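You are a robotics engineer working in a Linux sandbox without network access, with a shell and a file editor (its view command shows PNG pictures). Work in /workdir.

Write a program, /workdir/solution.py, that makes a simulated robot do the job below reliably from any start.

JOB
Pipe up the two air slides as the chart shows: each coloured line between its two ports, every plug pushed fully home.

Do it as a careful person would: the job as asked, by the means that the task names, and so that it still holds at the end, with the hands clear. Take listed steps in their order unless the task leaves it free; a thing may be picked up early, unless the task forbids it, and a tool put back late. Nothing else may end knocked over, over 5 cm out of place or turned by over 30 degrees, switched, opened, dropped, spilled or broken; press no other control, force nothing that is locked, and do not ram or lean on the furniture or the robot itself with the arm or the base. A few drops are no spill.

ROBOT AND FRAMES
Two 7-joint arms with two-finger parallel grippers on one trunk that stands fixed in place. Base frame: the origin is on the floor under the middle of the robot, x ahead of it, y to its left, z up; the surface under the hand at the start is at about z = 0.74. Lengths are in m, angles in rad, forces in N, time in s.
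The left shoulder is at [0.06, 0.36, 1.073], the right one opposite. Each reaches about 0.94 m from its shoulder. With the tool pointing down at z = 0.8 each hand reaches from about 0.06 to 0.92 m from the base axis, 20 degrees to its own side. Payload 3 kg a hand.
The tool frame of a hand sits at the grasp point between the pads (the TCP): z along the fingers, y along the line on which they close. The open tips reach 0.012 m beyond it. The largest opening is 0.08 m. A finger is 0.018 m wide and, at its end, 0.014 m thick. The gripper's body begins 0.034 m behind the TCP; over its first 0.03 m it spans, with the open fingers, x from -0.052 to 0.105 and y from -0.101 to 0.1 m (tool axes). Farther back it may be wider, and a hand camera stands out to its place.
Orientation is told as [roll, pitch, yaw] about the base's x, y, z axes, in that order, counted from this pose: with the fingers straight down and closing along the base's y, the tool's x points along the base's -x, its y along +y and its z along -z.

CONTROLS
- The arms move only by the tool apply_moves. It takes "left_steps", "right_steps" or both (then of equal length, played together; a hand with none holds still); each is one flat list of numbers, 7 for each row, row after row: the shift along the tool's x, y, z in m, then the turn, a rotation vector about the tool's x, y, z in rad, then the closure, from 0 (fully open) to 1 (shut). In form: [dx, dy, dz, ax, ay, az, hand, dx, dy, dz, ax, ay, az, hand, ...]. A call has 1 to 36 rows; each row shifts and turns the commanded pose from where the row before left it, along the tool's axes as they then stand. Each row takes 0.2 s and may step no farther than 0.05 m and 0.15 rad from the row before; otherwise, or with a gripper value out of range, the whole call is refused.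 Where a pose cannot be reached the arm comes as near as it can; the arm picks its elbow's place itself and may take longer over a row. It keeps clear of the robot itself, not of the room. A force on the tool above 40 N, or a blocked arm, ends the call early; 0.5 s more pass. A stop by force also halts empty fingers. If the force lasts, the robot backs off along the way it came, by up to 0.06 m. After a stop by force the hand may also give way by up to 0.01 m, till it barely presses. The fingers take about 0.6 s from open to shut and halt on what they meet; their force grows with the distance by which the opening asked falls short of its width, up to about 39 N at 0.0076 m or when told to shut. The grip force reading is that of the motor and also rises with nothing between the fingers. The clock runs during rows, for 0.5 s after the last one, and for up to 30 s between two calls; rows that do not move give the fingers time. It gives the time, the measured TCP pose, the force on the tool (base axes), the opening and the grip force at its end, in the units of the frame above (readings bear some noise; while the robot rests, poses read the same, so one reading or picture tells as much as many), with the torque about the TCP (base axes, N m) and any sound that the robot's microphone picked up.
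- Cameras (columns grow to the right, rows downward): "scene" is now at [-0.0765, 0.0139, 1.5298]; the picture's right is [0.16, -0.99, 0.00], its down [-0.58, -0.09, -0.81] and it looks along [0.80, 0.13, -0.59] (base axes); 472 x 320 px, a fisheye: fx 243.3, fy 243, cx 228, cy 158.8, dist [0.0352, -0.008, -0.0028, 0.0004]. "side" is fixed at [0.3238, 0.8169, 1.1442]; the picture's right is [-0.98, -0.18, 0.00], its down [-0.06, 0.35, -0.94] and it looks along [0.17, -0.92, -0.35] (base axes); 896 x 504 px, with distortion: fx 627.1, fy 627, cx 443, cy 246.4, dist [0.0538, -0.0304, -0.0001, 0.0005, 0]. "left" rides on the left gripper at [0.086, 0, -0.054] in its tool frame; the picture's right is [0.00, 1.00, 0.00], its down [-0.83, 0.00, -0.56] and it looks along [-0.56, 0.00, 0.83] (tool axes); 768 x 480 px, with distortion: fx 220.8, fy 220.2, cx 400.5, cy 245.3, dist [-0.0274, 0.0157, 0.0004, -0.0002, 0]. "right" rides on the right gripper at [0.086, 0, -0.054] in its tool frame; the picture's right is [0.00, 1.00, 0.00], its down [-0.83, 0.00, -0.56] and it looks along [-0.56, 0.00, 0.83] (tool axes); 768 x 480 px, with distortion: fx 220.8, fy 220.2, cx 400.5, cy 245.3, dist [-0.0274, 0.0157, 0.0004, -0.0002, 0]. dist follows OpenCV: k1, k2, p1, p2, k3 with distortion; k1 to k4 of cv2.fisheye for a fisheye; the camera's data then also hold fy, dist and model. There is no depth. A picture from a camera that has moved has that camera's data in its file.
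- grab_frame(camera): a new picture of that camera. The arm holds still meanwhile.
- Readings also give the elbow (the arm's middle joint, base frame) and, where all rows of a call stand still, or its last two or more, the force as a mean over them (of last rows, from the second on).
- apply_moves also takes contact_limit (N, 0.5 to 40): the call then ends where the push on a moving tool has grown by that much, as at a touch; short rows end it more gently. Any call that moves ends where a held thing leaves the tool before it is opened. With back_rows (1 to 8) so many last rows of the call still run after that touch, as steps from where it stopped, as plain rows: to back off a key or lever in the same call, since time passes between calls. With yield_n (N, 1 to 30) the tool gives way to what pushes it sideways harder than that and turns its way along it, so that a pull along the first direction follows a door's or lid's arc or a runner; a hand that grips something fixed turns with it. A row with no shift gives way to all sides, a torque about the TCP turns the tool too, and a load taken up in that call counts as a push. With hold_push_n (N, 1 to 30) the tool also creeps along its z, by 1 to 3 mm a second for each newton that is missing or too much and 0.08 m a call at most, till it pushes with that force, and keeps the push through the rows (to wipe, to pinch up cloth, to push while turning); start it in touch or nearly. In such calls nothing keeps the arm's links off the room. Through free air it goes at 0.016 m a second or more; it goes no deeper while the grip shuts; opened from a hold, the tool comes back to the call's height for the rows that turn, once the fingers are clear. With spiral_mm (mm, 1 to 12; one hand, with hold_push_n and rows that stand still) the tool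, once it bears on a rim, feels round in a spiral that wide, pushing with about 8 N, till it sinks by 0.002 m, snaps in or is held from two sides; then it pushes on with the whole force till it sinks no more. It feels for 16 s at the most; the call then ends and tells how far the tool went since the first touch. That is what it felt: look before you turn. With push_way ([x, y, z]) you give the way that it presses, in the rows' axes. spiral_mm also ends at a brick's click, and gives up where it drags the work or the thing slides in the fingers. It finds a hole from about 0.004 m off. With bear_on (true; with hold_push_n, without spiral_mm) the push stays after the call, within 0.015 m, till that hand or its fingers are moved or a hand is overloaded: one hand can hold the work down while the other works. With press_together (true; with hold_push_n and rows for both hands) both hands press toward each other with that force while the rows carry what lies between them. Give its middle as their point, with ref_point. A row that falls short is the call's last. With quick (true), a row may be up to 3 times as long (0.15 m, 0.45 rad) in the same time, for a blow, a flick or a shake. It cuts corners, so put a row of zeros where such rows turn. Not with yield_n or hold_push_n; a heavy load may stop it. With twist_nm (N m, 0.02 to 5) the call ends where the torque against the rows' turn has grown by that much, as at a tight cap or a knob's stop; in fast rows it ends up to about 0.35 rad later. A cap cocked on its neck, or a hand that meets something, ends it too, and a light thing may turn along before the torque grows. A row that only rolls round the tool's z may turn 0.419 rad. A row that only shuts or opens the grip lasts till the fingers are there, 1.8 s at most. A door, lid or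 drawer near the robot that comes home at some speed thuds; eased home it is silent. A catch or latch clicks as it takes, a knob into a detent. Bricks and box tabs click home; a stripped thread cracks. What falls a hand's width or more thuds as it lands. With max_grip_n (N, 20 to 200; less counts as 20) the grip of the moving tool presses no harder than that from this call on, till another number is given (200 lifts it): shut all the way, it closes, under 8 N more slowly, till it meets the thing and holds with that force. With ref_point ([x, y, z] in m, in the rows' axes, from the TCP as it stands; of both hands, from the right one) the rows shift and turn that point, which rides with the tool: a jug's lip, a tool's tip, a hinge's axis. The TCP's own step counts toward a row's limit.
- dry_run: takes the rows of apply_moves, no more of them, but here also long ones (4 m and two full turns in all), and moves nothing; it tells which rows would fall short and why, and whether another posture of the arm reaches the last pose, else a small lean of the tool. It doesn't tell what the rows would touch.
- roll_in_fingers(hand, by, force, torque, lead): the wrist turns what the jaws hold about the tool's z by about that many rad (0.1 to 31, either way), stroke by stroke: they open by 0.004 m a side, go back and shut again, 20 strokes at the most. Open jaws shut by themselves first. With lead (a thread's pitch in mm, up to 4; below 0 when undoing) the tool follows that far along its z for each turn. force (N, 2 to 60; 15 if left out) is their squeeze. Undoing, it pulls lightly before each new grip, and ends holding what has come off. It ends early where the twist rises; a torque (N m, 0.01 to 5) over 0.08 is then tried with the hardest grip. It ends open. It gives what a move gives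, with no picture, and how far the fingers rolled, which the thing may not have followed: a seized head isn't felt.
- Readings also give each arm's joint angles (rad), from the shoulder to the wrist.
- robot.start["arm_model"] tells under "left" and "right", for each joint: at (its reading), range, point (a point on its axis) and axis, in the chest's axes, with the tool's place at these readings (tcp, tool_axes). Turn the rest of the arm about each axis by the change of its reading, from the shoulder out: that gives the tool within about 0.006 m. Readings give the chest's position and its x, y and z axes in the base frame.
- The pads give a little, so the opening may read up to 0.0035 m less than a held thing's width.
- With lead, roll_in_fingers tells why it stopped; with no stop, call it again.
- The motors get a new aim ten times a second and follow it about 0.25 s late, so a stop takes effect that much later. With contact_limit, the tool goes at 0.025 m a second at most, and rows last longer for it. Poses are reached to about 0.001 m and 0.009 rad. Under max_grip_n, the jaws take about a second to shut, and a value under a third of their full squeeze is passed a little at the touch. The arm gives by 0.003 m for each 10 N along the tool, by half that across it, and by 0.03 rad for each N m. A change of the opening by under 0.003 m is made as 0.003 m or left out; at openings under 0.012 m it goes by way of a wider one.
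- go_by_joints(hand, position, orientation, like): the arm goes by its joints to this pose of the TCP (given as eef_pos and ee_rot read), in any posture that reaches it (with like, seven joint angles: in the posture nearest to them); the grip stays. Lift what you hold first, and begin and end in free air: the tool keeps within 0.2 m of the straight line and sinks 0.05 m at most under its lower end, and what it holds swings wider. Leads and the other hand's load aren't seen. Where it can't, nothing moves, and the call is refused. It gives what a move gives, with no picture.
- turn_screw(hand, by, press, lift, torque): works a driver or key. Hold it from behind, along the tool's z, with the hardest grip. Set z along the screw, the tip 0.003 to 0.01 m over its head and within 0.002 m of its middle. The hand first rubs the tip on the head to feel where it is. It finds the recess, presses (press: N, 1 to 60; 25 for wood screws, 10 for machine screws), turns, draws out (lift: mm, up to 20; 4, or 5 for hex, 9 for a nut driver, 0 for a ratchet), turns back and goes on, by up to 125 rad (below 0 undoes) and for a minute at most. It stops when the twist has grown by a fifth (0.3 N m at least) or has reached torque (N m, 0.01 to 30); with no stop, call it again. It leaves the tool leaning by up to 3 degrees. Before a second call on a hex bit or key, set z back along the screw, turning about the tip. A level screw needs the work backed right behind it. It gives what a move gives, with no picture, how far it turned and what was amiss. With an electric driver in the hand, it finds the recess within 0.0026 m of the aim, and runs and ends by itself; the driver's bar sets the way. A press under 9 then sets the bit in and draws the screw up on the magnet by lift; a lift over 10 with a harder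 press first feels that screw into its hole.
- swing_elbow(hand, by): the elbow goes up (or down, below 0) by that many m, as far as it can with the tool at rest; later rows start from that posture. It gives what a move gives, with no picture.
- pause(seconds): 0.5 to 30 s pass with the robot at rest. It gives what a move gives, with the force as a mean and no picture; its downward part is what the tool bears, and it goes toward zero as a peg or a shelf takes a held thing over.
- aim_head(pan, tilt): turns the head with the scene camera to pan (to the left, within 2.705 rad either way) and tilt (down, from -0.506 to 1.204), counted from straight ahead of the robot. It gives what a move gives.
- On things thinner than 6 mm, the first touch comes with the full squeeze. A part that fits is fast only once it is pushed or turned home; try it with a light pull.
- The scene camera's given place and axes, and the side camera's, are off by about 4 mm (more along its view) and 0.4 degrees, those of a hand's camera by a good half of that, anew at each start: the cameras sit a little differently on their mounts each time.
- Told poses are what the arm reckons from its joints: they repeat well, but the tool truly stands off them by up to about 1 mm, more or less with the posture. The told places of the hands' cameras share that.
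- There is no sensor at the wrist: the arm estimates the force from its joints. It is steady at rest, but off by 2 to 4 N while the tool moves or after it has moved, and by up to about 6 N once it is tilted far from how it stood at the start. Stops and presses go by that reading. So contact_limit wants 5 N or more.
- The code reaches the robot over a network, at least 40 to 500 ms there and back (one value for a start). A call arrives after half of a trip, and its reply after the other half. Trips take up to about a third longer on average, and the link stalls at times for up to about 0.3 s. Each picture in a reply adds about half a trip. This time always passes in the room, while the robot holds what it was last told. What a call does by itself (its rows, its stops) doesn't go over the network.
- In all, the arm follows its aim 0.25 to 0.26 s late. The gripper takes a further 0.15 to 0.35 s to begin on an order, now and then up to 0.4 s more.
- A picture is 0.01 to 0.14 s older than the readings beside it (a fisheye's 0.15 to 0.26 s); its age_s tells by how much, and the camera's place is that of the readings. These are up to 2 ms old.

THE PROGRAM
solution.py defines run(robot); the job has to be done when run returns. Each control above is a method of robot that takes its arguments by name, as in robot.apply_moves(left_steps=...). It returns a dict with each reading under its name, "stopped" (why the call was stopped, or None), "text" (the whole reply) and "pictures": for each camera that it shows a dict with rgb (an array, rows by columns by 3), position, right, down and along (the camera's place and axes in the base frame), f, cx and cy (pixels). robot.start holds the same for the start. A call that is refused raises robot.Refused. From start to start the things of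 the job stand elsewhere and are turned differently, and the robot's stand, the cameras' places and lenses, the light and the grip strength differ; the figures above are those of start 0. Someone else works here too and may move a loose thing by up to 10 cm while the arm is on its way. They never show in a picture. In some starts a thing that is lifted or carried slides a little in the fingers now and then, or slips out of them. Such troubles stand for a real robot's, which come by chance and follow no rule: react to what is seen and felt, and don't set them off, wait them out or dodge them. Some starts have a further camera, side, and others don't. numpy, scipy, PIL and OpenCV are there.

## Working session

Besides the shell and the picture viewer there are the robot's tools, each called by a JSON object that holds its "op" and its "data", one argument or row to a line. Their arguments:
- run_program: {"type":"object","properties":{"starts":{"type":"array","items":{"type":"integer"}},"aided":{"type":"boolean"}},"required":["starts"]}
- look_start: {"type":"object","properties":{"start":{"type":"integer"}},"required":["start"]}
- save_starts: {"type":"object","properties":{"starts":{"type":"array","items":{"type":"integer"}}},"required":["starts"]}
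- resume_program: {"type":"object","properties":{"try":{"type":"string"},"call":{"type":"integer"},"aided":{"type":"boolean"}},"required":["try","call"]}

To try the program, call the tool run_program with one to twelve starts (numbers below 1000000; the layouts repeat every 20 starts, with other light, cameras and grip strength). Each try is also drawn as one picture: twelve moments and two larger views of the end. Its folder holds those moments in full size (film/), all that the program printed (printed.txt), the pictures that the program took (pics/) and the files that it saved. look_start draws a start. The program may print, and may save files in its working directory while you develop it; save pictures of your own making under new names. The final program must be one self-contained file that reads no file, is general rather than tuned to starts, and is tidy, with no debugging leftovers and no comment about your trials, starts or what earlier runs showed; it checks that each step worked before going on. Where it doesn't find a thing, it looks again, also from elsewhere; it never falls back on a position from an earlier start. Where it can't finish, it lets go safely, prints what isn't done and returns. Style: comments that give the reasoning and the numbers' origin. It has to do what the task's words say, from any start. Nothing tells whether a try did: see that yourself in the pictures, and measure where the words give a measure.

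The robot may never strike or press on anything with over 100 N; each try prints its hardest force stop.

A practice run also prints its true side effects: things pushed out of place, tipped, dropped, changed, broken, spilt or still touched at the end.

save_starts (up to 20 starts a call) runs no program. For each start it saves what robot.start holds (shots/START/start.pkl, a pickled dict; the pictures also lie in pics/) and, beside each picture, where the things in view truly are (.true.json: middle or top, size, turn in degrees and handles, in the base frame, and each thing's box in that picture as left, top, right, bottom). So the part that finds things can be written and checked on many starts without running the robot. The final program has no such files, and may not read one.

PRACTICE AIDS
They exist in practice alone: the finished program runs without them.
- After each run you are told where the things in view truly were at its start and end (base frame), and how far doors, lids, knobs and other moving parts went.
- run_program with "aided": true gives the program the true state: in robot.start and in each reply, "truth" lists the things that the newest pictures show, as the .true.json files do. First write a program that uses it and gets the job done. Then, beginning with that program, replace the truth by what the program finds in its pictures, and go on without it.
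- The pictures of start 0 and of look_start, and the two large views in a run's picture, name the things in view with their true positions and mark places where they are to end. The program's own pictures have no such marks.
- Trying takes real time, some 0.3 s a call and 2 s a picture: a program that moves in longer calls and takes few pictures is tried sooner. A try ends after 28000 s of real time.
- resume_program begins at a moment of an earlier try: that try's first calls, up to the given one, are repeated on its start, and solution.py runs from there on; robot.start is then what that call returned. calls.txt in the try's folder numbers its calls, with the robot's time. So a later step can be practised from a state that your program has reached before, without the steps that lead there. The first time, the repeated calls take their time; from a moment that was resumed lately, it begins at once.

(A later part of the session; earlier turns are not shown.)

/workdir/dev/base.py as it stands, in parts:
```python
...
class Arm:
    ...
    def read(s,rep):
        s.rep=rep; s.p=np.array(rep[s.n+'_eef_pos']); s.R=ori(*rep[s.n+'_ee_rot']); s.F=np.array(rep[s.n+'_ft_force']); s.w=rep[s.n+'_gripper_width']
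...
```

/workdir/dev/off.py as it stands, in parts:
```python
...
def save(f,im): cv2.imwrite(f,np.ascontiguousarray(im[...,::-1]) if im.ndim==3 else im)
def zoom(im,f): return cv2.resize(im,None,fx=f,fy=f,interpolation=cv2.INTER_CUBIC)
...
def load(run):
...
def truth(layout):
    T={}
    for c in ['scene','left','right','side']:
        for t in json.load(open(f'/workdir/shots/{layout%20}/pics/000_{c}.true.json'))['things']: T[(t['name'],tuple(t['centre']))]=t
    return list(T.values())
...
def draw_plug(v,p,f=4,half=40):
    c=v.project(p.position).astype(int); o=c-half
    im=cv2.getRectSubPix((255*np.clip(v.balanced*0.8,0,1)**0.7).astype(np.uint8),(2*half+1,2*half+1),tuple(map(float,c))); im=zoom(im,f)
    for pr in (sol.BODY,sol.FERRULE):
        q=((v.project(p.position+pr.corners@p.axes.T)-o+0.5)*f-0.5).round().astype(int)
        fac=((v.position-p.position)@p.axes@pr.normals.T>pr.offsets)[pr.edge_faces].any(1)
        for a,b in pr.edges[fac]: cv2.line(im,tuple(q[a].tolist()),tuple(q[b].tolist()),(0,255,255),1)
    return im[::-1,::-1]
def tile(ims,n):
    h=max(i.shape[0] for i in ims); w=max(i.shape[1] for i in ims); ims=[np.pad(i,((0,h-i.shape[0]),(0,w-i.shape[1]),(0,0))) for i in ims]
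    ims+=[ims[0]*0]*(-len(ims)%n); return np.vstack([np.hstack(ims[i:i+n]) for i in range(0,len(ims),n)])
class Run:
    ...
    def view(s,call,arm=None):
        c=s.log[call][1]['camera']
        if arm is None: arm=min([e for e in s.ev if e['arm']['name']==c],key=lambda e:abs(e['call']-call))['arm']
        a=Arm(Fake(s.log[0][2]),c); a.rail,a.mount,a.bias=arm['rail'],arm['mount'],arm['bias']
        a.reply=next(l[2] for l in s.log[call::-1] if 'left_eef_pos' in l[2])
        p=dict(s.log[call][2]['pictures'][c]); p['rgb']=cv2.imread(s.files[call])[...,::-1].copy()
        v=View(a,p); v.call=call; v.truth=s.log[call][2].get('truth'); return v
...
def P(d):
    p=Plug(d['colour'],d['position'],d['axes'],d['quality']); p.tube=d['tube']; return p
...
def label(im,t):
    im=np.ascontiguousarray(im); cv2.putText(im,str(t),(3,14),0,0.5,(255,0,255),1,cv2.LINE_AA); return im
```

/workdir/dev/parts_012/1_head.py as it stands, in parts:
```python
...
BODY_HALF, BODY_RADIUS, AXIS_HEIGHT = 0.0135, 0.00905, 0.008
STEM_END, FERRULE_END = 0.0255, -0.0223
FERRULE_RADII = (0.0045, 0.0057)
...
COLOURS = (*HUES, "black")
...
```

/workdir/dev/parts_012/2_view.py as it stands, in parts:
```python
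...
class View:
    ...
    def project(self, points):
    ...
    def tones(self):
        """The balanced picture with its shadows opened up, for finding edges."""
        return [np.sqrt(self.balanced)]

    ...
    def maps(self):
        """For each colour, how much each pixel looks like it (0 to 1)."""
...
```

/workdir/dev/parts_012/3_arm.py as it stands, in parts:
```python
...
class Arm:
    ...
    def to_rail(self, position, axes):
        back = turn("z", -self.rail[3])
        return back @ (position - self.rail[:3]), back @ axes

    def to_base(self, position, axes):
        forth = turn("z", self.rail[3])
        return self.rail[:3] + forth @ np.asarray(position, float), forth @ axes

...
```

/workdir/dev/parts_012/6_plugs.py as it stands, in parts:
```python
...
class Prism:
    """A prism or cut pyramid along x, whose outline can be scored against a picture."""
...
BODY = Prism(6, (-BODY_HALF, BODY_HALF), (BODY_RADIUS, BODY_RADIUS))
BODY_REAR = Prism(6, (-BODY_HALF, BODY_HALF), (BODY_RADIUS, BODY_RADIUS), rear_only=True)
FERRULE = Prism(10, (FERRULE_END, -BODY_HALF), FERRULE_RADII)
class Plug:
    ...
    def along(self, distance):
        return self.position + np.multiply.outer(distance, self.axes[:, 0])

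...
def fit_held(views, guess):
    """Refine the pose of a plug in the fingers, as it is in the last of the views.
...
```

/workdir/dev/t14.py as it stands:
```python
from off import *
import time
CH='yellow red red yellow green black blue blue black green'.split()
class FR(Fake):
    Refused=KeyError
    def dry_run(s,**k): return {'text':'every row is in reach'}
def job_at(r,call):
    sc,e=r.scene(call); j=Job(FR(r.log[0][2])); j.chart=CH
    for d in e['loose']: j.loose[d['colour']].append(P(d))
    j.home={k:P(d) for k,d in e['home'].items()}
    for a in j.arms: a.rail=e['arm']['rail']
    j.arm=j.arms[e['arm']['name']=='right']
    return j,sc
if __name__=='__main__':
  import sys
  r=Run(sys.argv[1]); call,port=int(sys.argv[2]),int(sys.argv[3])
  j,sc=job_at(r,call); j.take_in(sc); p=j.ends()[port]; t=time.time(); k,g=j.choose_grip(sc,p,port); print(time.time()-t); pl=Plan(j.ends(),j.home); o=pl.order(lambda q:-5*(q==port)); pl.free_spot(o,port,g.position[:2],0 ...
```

View /workdir/runs/012_start73/film.png

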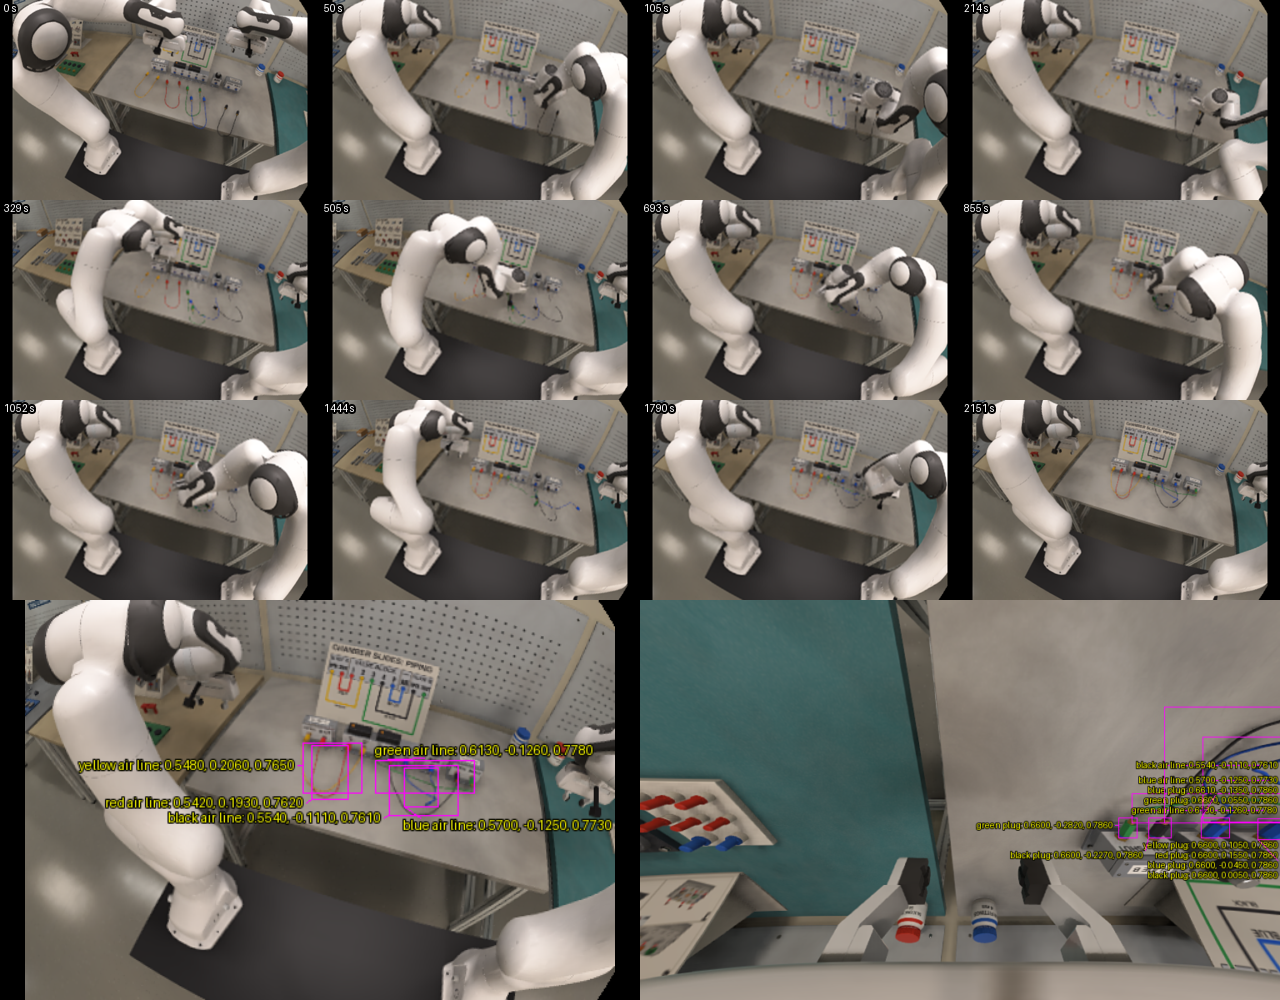

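```bash
cd /workdir/dev; sed -n '/^\[37[0-9]\]/,/^\[63[0-9]\]/p' ../runs/012_start73/notes.txt | grep -v 'untwist\|spot\|plan\|tug\|laid\|kept\|slid' | cut -c1-150; python3 dec.py 73:380:6 73:426:6 73:494:6 73:569:6 73:637:6 97:205:6 97:214:3 63:214:1 >/dev/null
```

```text
[371] PORT 6 right blue [-0.1243  0.0207  0.008 ] 1.08 q 1.11 body 0.79 [0.0171 0.0131] shut 0.005 ahead 0.04 clean yaw 1.08 0
[380] PORT 6 right blue [-0.1243  0.0208  0.008 ] 1.08 q 1.1 body 0.91 [0.0171 0.0131] shut 0.005 ahead 0.04 clean yaw 1.08 0
[385]   hover q 0.77 d [ 0.5  1.  -0. ] [-0.02  0.09 -0.  ] tip [-0.6  1.  -2.3] true_err [-0.8  0.7  0. ]
[390] grip 0.0175 25.7 [ 0.0001 -0.0013 -0.0002] [2.0031 1.5961 0.1   ]
[398]   held q 0.23 d [-7.4 -0.3  3. ] [-0.02  0.03 -0.  ] tip [-7.4 -0.3  2.2] true_err [7.7 0.5 2.3]
[400] push False [-0.0097 -0.0552  0.0514] [-0.3977  1.2008 -2.    ] 0.0172 726.9
[409]   held q 0.62 d [-13.8  -0.1  -1. ] [ 0.06 -0.14  0.01] tip [-14.    0.2   2.7] true_err [ 1.2  0.2 -0.9]
[409] FAIL relay True 0.0172 [ 0.001  0.5   -0.6  ] [-0.0374 -0.0552  0.0551] None
[412] FAIL the plug could not be brought home
[426] PORT 6 right blue [-0.1533  0.0727  0.008 ] 0.42 q 1.29 body 0.33 [0.0186 0.0186]  0.0 ahead 0.0 clean yaw 0.52 0
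[430]   hover q 0.95 d [1.5 2.3 1.8] [-0.01  0.03  0.11] tip [-0.8  5.4  0.6] true_err [ 1.1  2.7 -0.9]
[433] grip 0.0175 26.0 [ 0.0002 -0.0002  0.0008] [ 0.4015  0.7992 -0.6   ]
[441]   held q 0.70 d [-0.4  0.   5.3] [ 0.    0.01 -0.  ] tip [-0.4 -0.   5. ] true_err [0.2 0.1 3.3]
[443] push False [-0.0163 -0.055   0.0454] [-1.4977  1.2029 -1.2   ] 0.0175 812.0
[452]   held q 0.76 d [-0.4  0.2  5.4] [ 0.02  0.   -0.  ] tip [-0.4  0.1  5.3] true_err [ 0.5 -0.   2.6]
[454] push False [-0.0159 -0.0536  0.0457] [-2.9002 -0.0944 -2.1   ] 0.0175 828.5
[463]   held q 0.69 d [-1.5 -0.1  6.4] [ 0.02 -0.04 -0.03] tip [-1.6 -0.9  7.4] true_err [ 0.2 -0.6  3.7]
[465] push False [-0.0207 -0.0546  0.0583] [-1.5973  1.4031 -1.3   ] 0.0175 851.2
[468] FAIL relay True 0.0175 [ 0.7994 -0.3015 -1.8   ] [-0.0402 -0.0545  0.0586] None
[471] FAIL the plug could not be brought home
[485] PORT 6 right blue [-0.1243  0.0708  0.008 ] 0.19 q 1.26 body 0.73 [0.0171 0.0171] shut 0.005 ahead 0.0 clean yaw 0.19 0
[494] PORT 6 right blue [-0.1246  0.0709  0.008 ] 0.18 q 1.28 body 0.71 [0.0171 0.0171] shut 0.0 ahead 0.0 clean yaw 0.18 0
[499]   hover q 0.95 d [1.6 0.4 1.2] [-0.03  0.03  0.  ] tip [1.5 0.8 0.3] true_err [ 2.   0.2 -0.2]
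[502] grip 0.0175 26.1 [ 0.0004  0.0005 -0.0001] [-0.9971  1.5019  0.1   ]
[510]   held q 0.66 d [1.1 0.1 3.5] [-0.02  0.03  0.  ] tip [1.1 0.2 2.9] true_err [ 1.1 -0.6  1.7]
[512] push False [-0.0201 -0.0549  0.0565] [-2.3992  0.4046 -0.9   ] 0.0175 942.4
[521]   held q 0.76 d [ 0.9 -0.1  2.4] [ 0.03  0.04 -0.01] tip [ 0.9 -0.3  1.4] true_err [1.5 0.  1.2]
[523] push False [-0.0189 -0.055   0.0549] [-2.2975  1.3044 -0.6   ] 0.0175 959.6
[532]   held q 0.69 d [0.9 0.1 2.6] [ 0.04  0.03 -0.  ] tip [0.8 0.  1.9] true_err [ 1.5 -0.5  1.3]
[534] push False [-0.0195 -0.055   0.0556] [-2.2994  0.3044 -0.3   ] 0.0175 978.7
[537] FAIL relay True 0.0175 [-0.1977  1.2004 -0.4   ] [-0.0381 -0.0548  0.0554] None
[540] FAIL the plug could not be brought home
[560] PORT 6 right blue [-0.1213  0.0683  0.008 ] 0.43 q 1.13 body 1.0 [0.0186 0.0186]  0.0 ahead 0.0 clean yaw 0.33 0
[569] PORT 6 right blue [-0.1212  0.0684  0.008 ] 0.42 q 1.11 body 1.02 [0.0199 0.0199]  0.0 ahead 0.0 clean yaw 0.62 0
[573]   hover q 0.85 d [0.3 1.6 3.4] [-0.08  0.09  0.03] tip [-0.5  2.5  1. ] true_err [ 1.2  1.4 -0.6]
[576] grip 0.0178 26.0 [-0.0003 -0.0005  0.0004] [-0.8988  0.6017 -1.2   ]
[584]   held q 0.43 d [3.  0.3 8.1] [0.43 0.04 0.04] tip [3.  1.2 7.1] true_err [1.8 0.1 4. ]
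[586] push False [-0.0091 -0.058   0.0367] [-3.8998  0.1075 -0.7   ] 0.0172 1092.3
[595]   held q 0.31 d [-4.8  0.4  7.9] [ 0.3  -0.08 -0.04] tip [-5.3 -0.5  9.8] true_err [-5.6  0.4  4.8]
[597] push False [-0.0081 -0.0537  0.0381] [-2.6967  1.7052 -1.2   ] 0.0172 1112.6
[606]   held q 0.21 d [-2.7 -0.1  6.9] [ 0.03 -0.18  0.  ] tip [-3.  -0.  11.6] true_err [-3.3 -0.1  5.7]
[608] push False [-0.014  -0.0566  0.0551] [-3.8994  0.3075  0.    ] 0.0155 1133.5
[611] FAIL relay True 0.0155 [-0.3012 -0.5994 -1.3   ] [-0.0339 -0.0569  0.0551] None
[614] FAIL the plug could not be brought home
[628] PORT 6 right blue [-0.129   0.0673  0.008 ] -0.15 q 1.24 tube 1.1 [0.011 0.011]  0.0 ahead 0.0 clean yaw 0.3 0
[637] PORT 6 right blue [-0.1293  0.0674  0.008 ] -0.15 q 1.22 tube 1.1 [0.011 0.011]  0.0 ahead 0.0 clean yaw 0.34 0
```

View /workdir/dev/a.png

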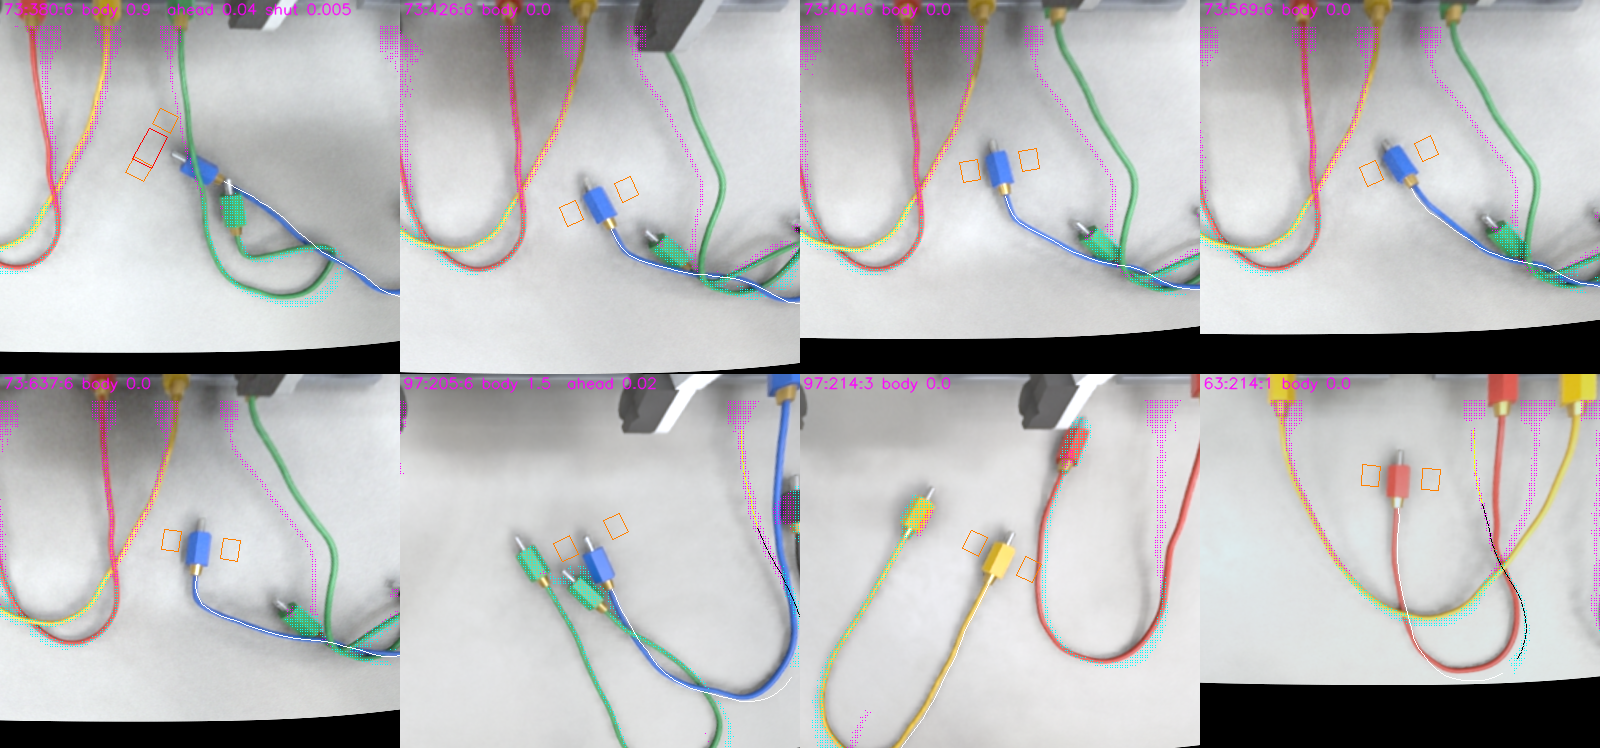

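```bash
cd /workdir/dev; cat > t25.py <<'E'
import pickle,sys,glob,numpy as np
for a in sys.argv[1:]:
    run,*calls=a.split(':'); log=pickle.load(open(sorted(glob.glob(f'../runs/*_start{run}'))[-1]+'/log.pkl','rb'))
    for c in map(int,calls):
        n,kw,rep=log[c]; h='left' if 'left_steps' in kw else 'right'
        print(run,c,h,rep[h+'_joint angles'],rep[h+'_ee_rot'],rep[h+'_wrist_torque'],[l[:260] for l in rep['text'].splitlines() if not l.startswith(('left_','right_','time','chest','head'))])
E
python3 t25.py 73:400:443:512:523:534:828 77:493:504:556; grep -B3 -A12 'push False' ../runs/012_start63/notes.txt | grep 'push\|held\|grip ' | head -6 | cut -c1-140; grep -B3 -A12 'push False' ../runs/012_start97/notes.txt | grep 'push\|held\|grip ' | head -6| cut -c1-140; cat t22.py | head -30
```

```text
73 400 right [0.906, 0.784, -0.398, 1.904, 0.23, 0.201, 0.438] [-0.009, -0.374, 0.004] [-0.26, 0.01, -0.02] ["right joints allow a turn about the tool's z of: [2.094, -5.061]", 'the right tool went since the first touch: [0.003, -0.0001, -0.0017]', 'stopped in row 5 (right hand): it sank and bears again, or is held from two sides; the commanded pose is now the measured one']
73 443 right [1.042, 0.838, -0.504, 1.906, 0.515, 0.199, 0.255] [-0.012, -0.389, -0.002] [-0.3, 0.09, -0.13] ["right joints allow a turn about the tool's z of: [2.269, -5.061]", 'the right tool went since the first touch: [0.0094, 0.0006, -0.0042]', 'stopped in row 5 (right hand): it sank and bears again, or is held from two sides; the commanded pose is now the measured one']
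73 512 right [1.051, 0.803, -0.51, 1.934, 0.494, 0.201, 0.264] [-0.007, -0.391, 0.0] [-0.41, -0.38, -0.02] ["right joints allow a turn about the tool's z of: [2.269, -5.061]", 'the right tool went since the first touch: [0.0048, 0.0002, 0.0011]', 'stopped in row 5 (right hand): it sank and bears again, or is held from two sides; the commanded pose is now the measured one']
73 523 right [1.052, 0.812, -0.504, 1.948, 0.473, 0.136, 0.283] [-0.01, -0.434, 0.009] [-0.16, -0.13, -0.2] ["right joints allow a turn about the tool's z of: [2.269, -5.061]", 'the right tool went since the first touch: [0.0072, -0.0013, 0.0029]', 'stopped in row 5 (right hand): it sank and bears again, or is held from two sides; the commanded pose is now the measured one']
73 534 right [1.031, 0.798, -0.494, 1.934, 0.445, 0.195, 0.295] [-0.012, -0.389, 0.007] [0.05, -0.21, 0.05] ["right joints allow a turn about the tool's z of: [2.269, -5.061]", 'the right tool went since the first touch: [0.0047, 0.0, 0.0006]', 'stopped in row 5 (right hand): it sank and bears again, or is held from two sides; the commanded pose is now the measured one']
73 828 right [0.775, 0.733, -0.291, 1.932, -0.166, 0.178, 0.744] [-0.014, -0.389, 0.004] [-0.25, 0.16, -0.15] ["right joints allow a turn about the tool's z of: [2.094, -5.061]", 'the right tool went since the first touch: [0.0106, 0.0, -0.0003]', 'heard: snap', 'stopped in row 5 (right hand): it sank and bears again, or is held from two sides; the commanded pose is now the measured one']
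77 493 right [0.641, 0.538, -0.337, 2.389, 0.138, -0.112, 0.283] [-0.033, -0.393, -0.038] [-0.34, -0.2, 0.0] ["right joints allow a turn about the tool's z of: [2.793, -5.061]", 'the right tool went since the first touch: [0.0055, 0.0016, 0.001]', 'stopped in row 5 (right hand): it sank and bears again, or is held from two sides; the commanded pose is now the measured one']
77 504 right [0.62, 0.55, -0.321, 2.395, 0.126, -0.166, 0.272] [-0.03, -0.424, -0.019] [-0.26, -0.17, 0.13] ["right joints allow a turn about the tool's z of: [2.967, -5.236]", 'the right tool went since the first touch: [0.0079, 0.0015, 0.0024]', 'stopped in row 5 (right hand): it sank and bears again, or is held from two sides; the commanded pose is now the measured one']
77 556 right [1.438, 1.037, -1.061, 2.204, 1.724, 0.583, -0.822] [0.007, -0.379, -0.002] [-0.25, -0.14, -0.09] ["right joints allow a turn about the tool's z of: [2.793, -2.967]", 'the right tool went since the first touch: [0.013, -0.0005, 0.0036]', 'heard: snap', 'stopped in row 5 (right hand): it sank and bears again, or is held from two sides; the commanded pose is now the measured one']
[221] grip 0.0171 28.6 [ 0.     -0.      0.0002] [-1.601  -0.2947 -2.2   ]
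[229]   held q 0.61 d [-0.  -0.4 -0.6] [ 0.05  0.01 -0.  ] tip [-0.  -0.5 -0.8] true_err [ 0.4  0.1 -0.2]
[231] push False [-0.0173  0.2373  0.0545] [-1.503 -0.895 -2.7  ] 0.0167 328.7
[240]   held q 0.73 d [ 7.2 -0.9 -5.9] [ 0.39 -0.19 -0.03] tip [ 6.7 -1.6 -1. ] true_err [ 6.8 -0.6 -1.6]
[445] grip 0.0175 27.8 [ 0.0001  0.0001 -0.0001] [ 1.896  -1.2063 -0.8   ]
[446] push False [-0.0136  0.0954  0.0517] [ 1.2   -0.004 -1.5  ] 0.0175 676.9
[221] grip 0.0173 23.8 [-0.0005 -0.0001  0.0003] [-0.9006 -0.7994  1.2   ]
[229]   held q 0.88 d [-3.1 -0.2 -0.9] [ 0.03 -0.1   0.  ] tip [-3.3 -0.1  1.7] true_err [-2.9 -0.1 -0.1]
[231] push False [-0.0213  0.095   0.0523] [-1.5006 -0.7989  2.2   ] 0.0172 354.9
[240]   held q 0.79 d [-1.2  0.2 -1.6] [ 0.12 -0.17  0.01] tip [-1.6  0.3  2.8] true_err [-1.   0.5 -0.1]
[581] grip 0.0175 24.2 [-0.0004  0.0001  0.0001] [-1.7989  1.6013  1.6   ]
[582] push False [-0.0142  0.2933  0.0515] [-2.2005 -0.6984  2.2   ] 0.0175 888.8
from t14 import *
import re,sys
sol.note=lambda *a:None
for d in sorted(glob.glob('/workdir/runs/'+sys.argv[1]+'*')):
    r=Run(d.split('/')[-1]); out=[]; last=None
    for l in open(d+'/notes.txt'):
        if 'PORT' in l and ('tube' in l or 'DIRTY' in l):
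            c=int(l[1:l.index(']')]); port=int(l.split()[2]); j,sc=job_at(r,c); p=j.ends()[port]
            key=(port,)+tuple(p.position.round(2))
            if key in (last or ()): continue
            last=(last or ())+(key,)
            o=sc.others(p); o=o[np.linalg.norm(o-p.position,axis=1)<0.15]
            gs=[g for g in body_grips(p,o) if all(hand_has_room(g.position+s*g.axes[:,1],g.axes,g.gaps,j.home) for s in {0,g.aside})]
            out.append('%d@%d %s'%(port,c,'noroom' if not gs else '%.1f/%.1f'%(min(g.risk for g in gs),min([g.risk for g in gs if g.clean],default=9))))
    print(d[-2:],', '.join(out))
```

```bash
cd /workdir/dev; cat > t26.py <<'E'
from off import *
import sys
ims=[]
for a in sys.argv[1:]:
    run,*calls=a.split(':'); r=Run(sorted(glob.glob(f'../runs/*_start{run}'))[-1].split('/')[-1])
    for c in map(int,calls):
        e=[e for e in r.ev if e['kind']=='held' and e['call']==c][0]; v=r.view(c,e['arm']); p=P(e['plug']); g=P(e['guess'])
        h=[x for x in r.ev if x['kind']=='hover' and x['call']<c][-1]
        t=v.truth['things'] if isinstance(v.truth,dict) else v.truth; cc=v.arm.to_base(p.position,np.eye(3))[0]
        t=min([x for x in t if x['name']==p.colour+' plug'],key=lambda x:np.linalg.norm(cc-x['centre']))
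        print(run,c,'bench dz/dx %.2f hover %.2f z %.4f held %.2f'%(h['guess']['axes'][2,0],h['plug']['axes'][2,0],h['plug']['position'][2],p.axes[2,0]),{k:t[k] for k in t if k not in('name',)})
        c0=v.project(p.position).astype(int); raw=zoom(cv2.getRectSubPix((255*np.clip(v.balanced*0.8,0,1)**0.7).astype(np.uint8),(81,81),tuple(map(float,c0))),4)[::-1,::-1]
        ims.append(np.vstack([label(raw,f'{run}:{c}'),draw_plug(v,p)]))
save('a.png',tile(ims,5))
E
python3 t26.py 73:441:510:521:826 77:502
```

```text
73 441 bench dz/dx -0.18 hover -0.21 z 0.0094 held -0.01 {'centre': [0.637, -0.045, 0.788], 'size': [0.018, 0.016, 0.047], 'yaw': -91.0, 'tilt': 77, 'foot_top_z': [0.775, 0.801]}
73 510 bench dz/dx -0.12 hover -0.15 z 0.0090 held -0.02 {'centre': [0.638, -0.044, 0.788], 'size': [0.018, 0.016, 0.047], 'yaw': -76.0, 'tilt': 82, 'foot_top_z': [0.772, 0.803]}
73 521 bench dz/dx -0.12 hover -0.15 z 0.0090 held -0.04 {'centre': [0.638, -0.045, 0.787], 'size': [0.018, 0.016, 0.047], 'yaw': -78.0, 'tilt': 83, 'foot_top_z': [0.773, 0.802]}
73 826 bench dz/dx -0.11 hover -0.00 z 0.0081 held 0.00 {'centre': [0.639, -0.045, 0.787], 'size': [0.018, 0.016, 0.047], 'yaw': 91.0, 'tilt': 90, 'foot_top_z': [0.775, 0.799]}
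77 502 bench dz/dx -0.08 hover -0.15 z 0.0086 held -0.02 {'centre': [0.588, -0.233, 0.787], 'size': [0.018, 0.016, 0.047], 'yaw': -90.0, 'tilt': 86, 'foot_top_z': [0.778, 0.797]}
```

View /workdir/dev/a.png

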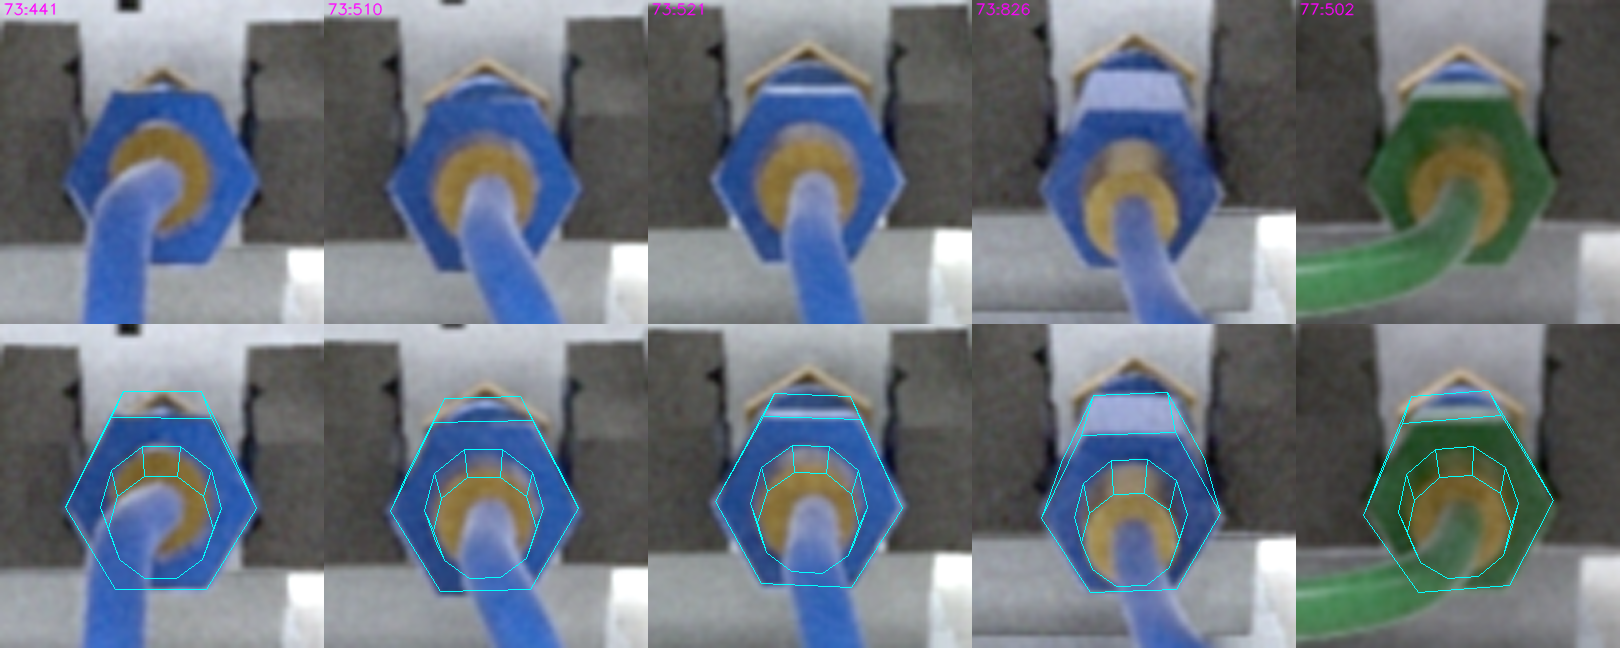

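```bash
cd /workdir/dev; nproc; cat > mkheld2.py <<'E'
from off import *
from multiprocessing import Pool
def one(d):
    r=Run(d.split('/')[-1]); out=[]; notes=open(d+'/notes.txt').read().splitlines()
    for e in r.ev:
        if e['kind']!='held': continue
        c=e['call']; vs=[r.view(k,e['arm']) for k in [k for k in r.calls if k<=c][-3:]]; v=vs[-1]; p=P(e['plug'])
        t=v.truth['things'] if isinstance(v.truth,dict) else v.truth; cc=v.arm.to_base(p.position,np.eye(3))[0]
        t=min([x for x in t if x['name']==p.colour+' plug'],key=lambda x:np.linalg.norm(cc-x['centre']),default=None)
        if t is None or np.linalg.norm(cc-t['centre'])>0.03: continue
        h=[x for x in r.ev if x['kind']=='hover' and x['call']<c][-1]
        first=not any(x['kind']=='held' and h['call']<x['call']<c for x in r.ev)
        out.append(dict(run=d.split('/')[-1],call=c,guess=e['guess'],old=e['plug'],centre=v.arm.to_rail(np.array(t['centre']),np.eye(3))[0],tilt=np.radians(90-t.get('tilt',90)),hover=h['plug'],bench=h['guess'],first=first,opening=v.opening,arm=e['arm']))
    return out
if __name__=='__main__':
    with Pool(4) as p: D=sum(p.map(one,sorted(glob.glob('../runs/01*_start*'))),[])
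    pickle.dump(D,open('held2.pkl','wb')); print(len(D))
    print(np.histogram([np.degrees(d['tilt']) for d in D],[-1,0.5,1.5,2.5,3.5,5.5,8.5,15,90])[0])
    for d in D:
        if d['tilt']>0.06: print(d['run'][9:],d['call'],d['old']['colour'][:3],int(d['first']),'op %.1f'%(d['opening']*1000),'tilt %.2f fit %.2f hover %.2f bench %.2f'%(d['tilt'],d['old']['axes'][2,0],d['hover']['axes'][2,0],d['bench']['axes'][2,0]))
    ok=[d for d in D if d['first'] and d['tilt']<0.02]
    for k in ('hover','bench','old'): print(k,np.quantile([d[k]['axes'][2,0] for d in ok],[0,0.02,0.1,0.5,0.9,0.98,1]))
E
time python3 mkheld2.py
```

```text
2
398
[325  16   4   3   5   5   8   3]
50 448 yel 1 op 17.0 tilt 0.07 fit -0.05 hover -0.10 bench -0.10
66 576 gre 1 op 17.5 tilt 0.26 fit -0.12 hover -0.24 bench -0.15
66 587 gre 0 op 17.4 tilt 0.23 fit -0.12 hover -0.24 bench -0.15
66 598 gre 0 op 17.4 tilt 0.10 fit 0.01 hover -0.24 bench -0.15
77 491 gre 1 op 17.4 tilt 0.16 fit -0.03 hover -0.15 bench -0.08
77 502 gre 0 op 17.4 tilt 0.07 fit -0.02 hover -0.15 bench -0.08
70 375 yel 1 op 17.3 tilt 0.09 fit -0.12 hover -0.09 bench -0.07
70 386 yel 0 op 17.3 tilt 0.07 fit -0.04 hover -0.09 bench -0.07
73 441 blu 1 op 17.5 tilt 0.23 fit -0.01 hover -0.21 bench -0.18
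73 452 blu 0 op 17.5 tilt 0.21 fit 0.01 hover -0.21 bench -0.18
73 463 blu 0 op 17.5 tilt 0.23 fit 0.04 hover -0.21 bench -0.18
73 510 blu 1 op 17.5 tilt 0.14 fit -0.02 hover -0.15 bench -0.12
73 521 blu 0 op 17.5 tilt 0.12 fit -0.04 hover -0.15 bench -0.12
73 532 blu 0 op 17.5 tilt 0.07 fit 0.01 hover -0.15 bench -0.12
73 584 blu 1 op 17.5 tilt 0.37 fit -0.04 hover -0.42 bench -0.33
73 595 blu 0 op 17.2 tilt 0.44 fit 0.13 hover -0.42 bench -0.33
73 606 blu 0 op 17.2 tilt 0.59 fit 0.17 hover -0.42 bench -0.33
74 554 gre 1 op 17.4 tilt 0.17 fit -0.10 hover -0.24 bench -0.11
74 565 gre 0 op 17.4 tilt 0.24 fit -0.09 hover -0.24 bench -0.11
74 576 gre 0 op 17.4 tilt 0.12 fit -0.01 hover -0.24 bench -0.11
74 654 gre 0 op 15.2 tilt 0.10 fit -0.16 hover -0.01 bench -0.08
hover [-0.062  -0.0269 -0.0179 -0.0069  0.0024  0.0115  0.0717]
bench [-0.1355 -0.1098 -0.0639  0.0165  0.0799  0.1052  0.1296]
old [-0.1577 -0.0308 -0.0146  0.0018  0.0247  0.1081  0.3255]
real	0m9.329s
user	0m16.946s
sys	0m0.819s
```

```bash
cd /workdir/dev; cat > t27.py <<'E'
from off import *
import sys,copy
from multiprocessing import Pool
D=pickle.load(open('held2.pkl','rb')); D=[d for i,d in enumerate(D) if abs(d['tilt'])>0.045 or i%4==0]
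FR=Prism(10,(FERRULE_END,-BODY_HALF),FERRULE_RADII,rear_only=True)
def variant(views,guess,w):
    view=copy.copy(views[-1]); view.tones=[o.tones[0] for o in views]; view.maps={c:np.min([o.maps[c] for o in views],axis=0) for c in COLOURS}
    col=view.maps[guess.colour]; ye=view.maps['yellow']
    def score(vs,colour,P_,A,reach,sharp=False):
        if not sharp: return orig(vs,colour,P_,A,reach)
        px=max(1,reach*view.lens[0,0]/((P_[0]-view.position)@view.axes[:,2])); t=0
        for k,(pr,m) in zip(w,((BODY,col),(FERRULE,ye),(BODY_REAR,col),(FR,ye))):
            if k: t=t+k*pr.score(view,m,P_,A,px,True)
        return t
    sol.plug_score=score
    try: return fit_held(views,guess)
    finally: sol.plug_score=orig
orig=sol.plug_score
W=eval(sys.argv[1]); runs={}
def one(d):
    r=runs.get(d['run']) or runs.setdefault(d['run'],Run(d['run'])); vs=[r.view(k,d['arm']) for k in [k for k in r.calls if k<=d['call']][-3:]]
    out=[]
    for w in W:
        p=variant(vs,P(d['guess']),w); pt=-d['tilt']
        out.append([p.axes[2,0]-np.sin(pt),(p.along(STEM_END)[2]-d['centre'][2]-0.0235*np.sin(pt))*1000,(p.along(0.002)[0]-d['centre'][0])*1000])
    return out
if __name__=='__main__':
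    cv2.setNumThreads(1)
    with Pool(2) as p: R=np.array(p.map(one,D,8))
    t=np.array([d['tilt'] for d in D])
    for i,w in enumerate(W):
        print(w)
        for n,m in (('level',abs(t)<=0.045),('down',t>0.045),('up',t<-0.045)):
            print('  ',n,m.sum(),'pitch med %.3f'%np.median(R[m,i,0]),np.quantile(abs(R[m,i,0]),[.5,.9,1]).round(2),'tip',np.quantile(abs(R[m,i,1]),[.5,.75,.9,1]).round(1),'>3:',(abs(R[m,i,1])>3).sum(),'x',np.quantile(abs(R[m,i,2]),[.5,.9]).round(1))
    pickle.dump((D,W,R),open('t27.pkl','wb'))
E
time OMP_NUM_THREADS=1 OPENBLAS_NUM_THREADS=1 python3 t27.py "[(1,.5,0,0),(0,.5,1,0),(0,0,1,.7),(.3,.3,.7,.5),(.5,.5,.5,.5),(0.15,.5,1,.5)]"
```

```text
(1, 0.5, 0, 0)
   level 95 pitch med -0.001 [0.01 0.03 0.33] tip [ 0.5  0.9  1.5 15.2] >3: 5 x [0.9 1.9]
   down 24 pitch med 0.109 [0.11 0.3  0.73] tip [ 3.7  5.5 11.  22.7] >3: 15 x [1.7 5.4]
   up 18 pitch med -0.012 [0.02 0.15 0.42] tip [ 1.   1.4  6.2 17.2] >3: 3 x [1.3 7.1]
(0, 0.5, 1, 0)
   level 95 pitch med -0.001 [0.03 0.07 0.3 ] tip [ 1.4  2.5  4.  13.5] >3: 15 x [1.7 3.2]
   down 24 pitch med 0.011 [0.08 0.31 0.44] tip [ 2.6  7.4 13.4 16.1] >3: 11 x [3.5 5.4]
   up 18 pitch med -0.031 [0.03 0.41 0.68] tip [ 2.3  6.1 17.8 26.2] >3: 8 x [2.4 6.7]
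(0, 0, 1, 0.7)
   level 95 pitch med 0.004 [0.01 0.05 0.27] tip [ 0.8  1.4  2.1 12.1] >3: 8 x [0.8 2.1]
   down 24 pitch med 0.016 [0.03 0.26 0.45] tip [ 0.8  5.9 11.7 16.7] >3: 7 x [2.5 6.1]
   up 18 pitch med -0.024 [0.05 0.36 0.6 ] tip [ 2.   6.4 14.1 19.4] >3: 8 x [2.  8.3]
(0.3, 0.3, 0.7, 0.5)
   level 95 pitch med -0.003 [0.01 0.02 0.15] tip [0.5 1.  1.5 7.6] >3: 2 x [0.9 2. ]
   down 24 pitch med 0.016 [0.04 0.27 0.46] tip [ 1.4  1.8 11.8 17. ] >3: 5 x [2.7 6.5]
   up 18 pitch med -0.017 [0.02 0.2  0.41] tip [ 0.7  1.7  6.6 16.7] >3: 3 x [1.2 4.7]
(0.5, 0.5, 0.5, 0.5)
   level 95 pitch med -0.004 [0.01 0.02 0.16] tip [0.5 0.9 1.4 8. ] >3: 2 x [0.9 2. ]
   down 24 pitch med 0.008 [0.04 0.26 0.46] tip [ 1.5  3.1 11.  17.2] >3: 7 x [2.9 6.8]
   up 18 pitch med -0.014 [0.02 0.17 0.41] tip [ 0.6  1.6  4.2 16.8] >3: 2 x [1.1 4.8]
(0.15, 0.5, 1, 0.5)
   level 95 pitch med -0.002 [0.01 0.05 0.24] tip [ 0.6  1.3  2.2 11.9] >3: 7 x [1.2 2.5]
   down 24 pitch med 0.016 [0.04 0.29 0.47] tip [ 1.4  3.  12.7 17.5] >3: 6 x [2.3 6.5]
   up 18 pitch med -0.017 [0.02 0.54 0.68] tip [ 1.3  3.5 17.7 26.1] >3: 5 x [1.9 3.4]
real	1m25.601s
user	2m39.612s
sys	0m1.759s
```

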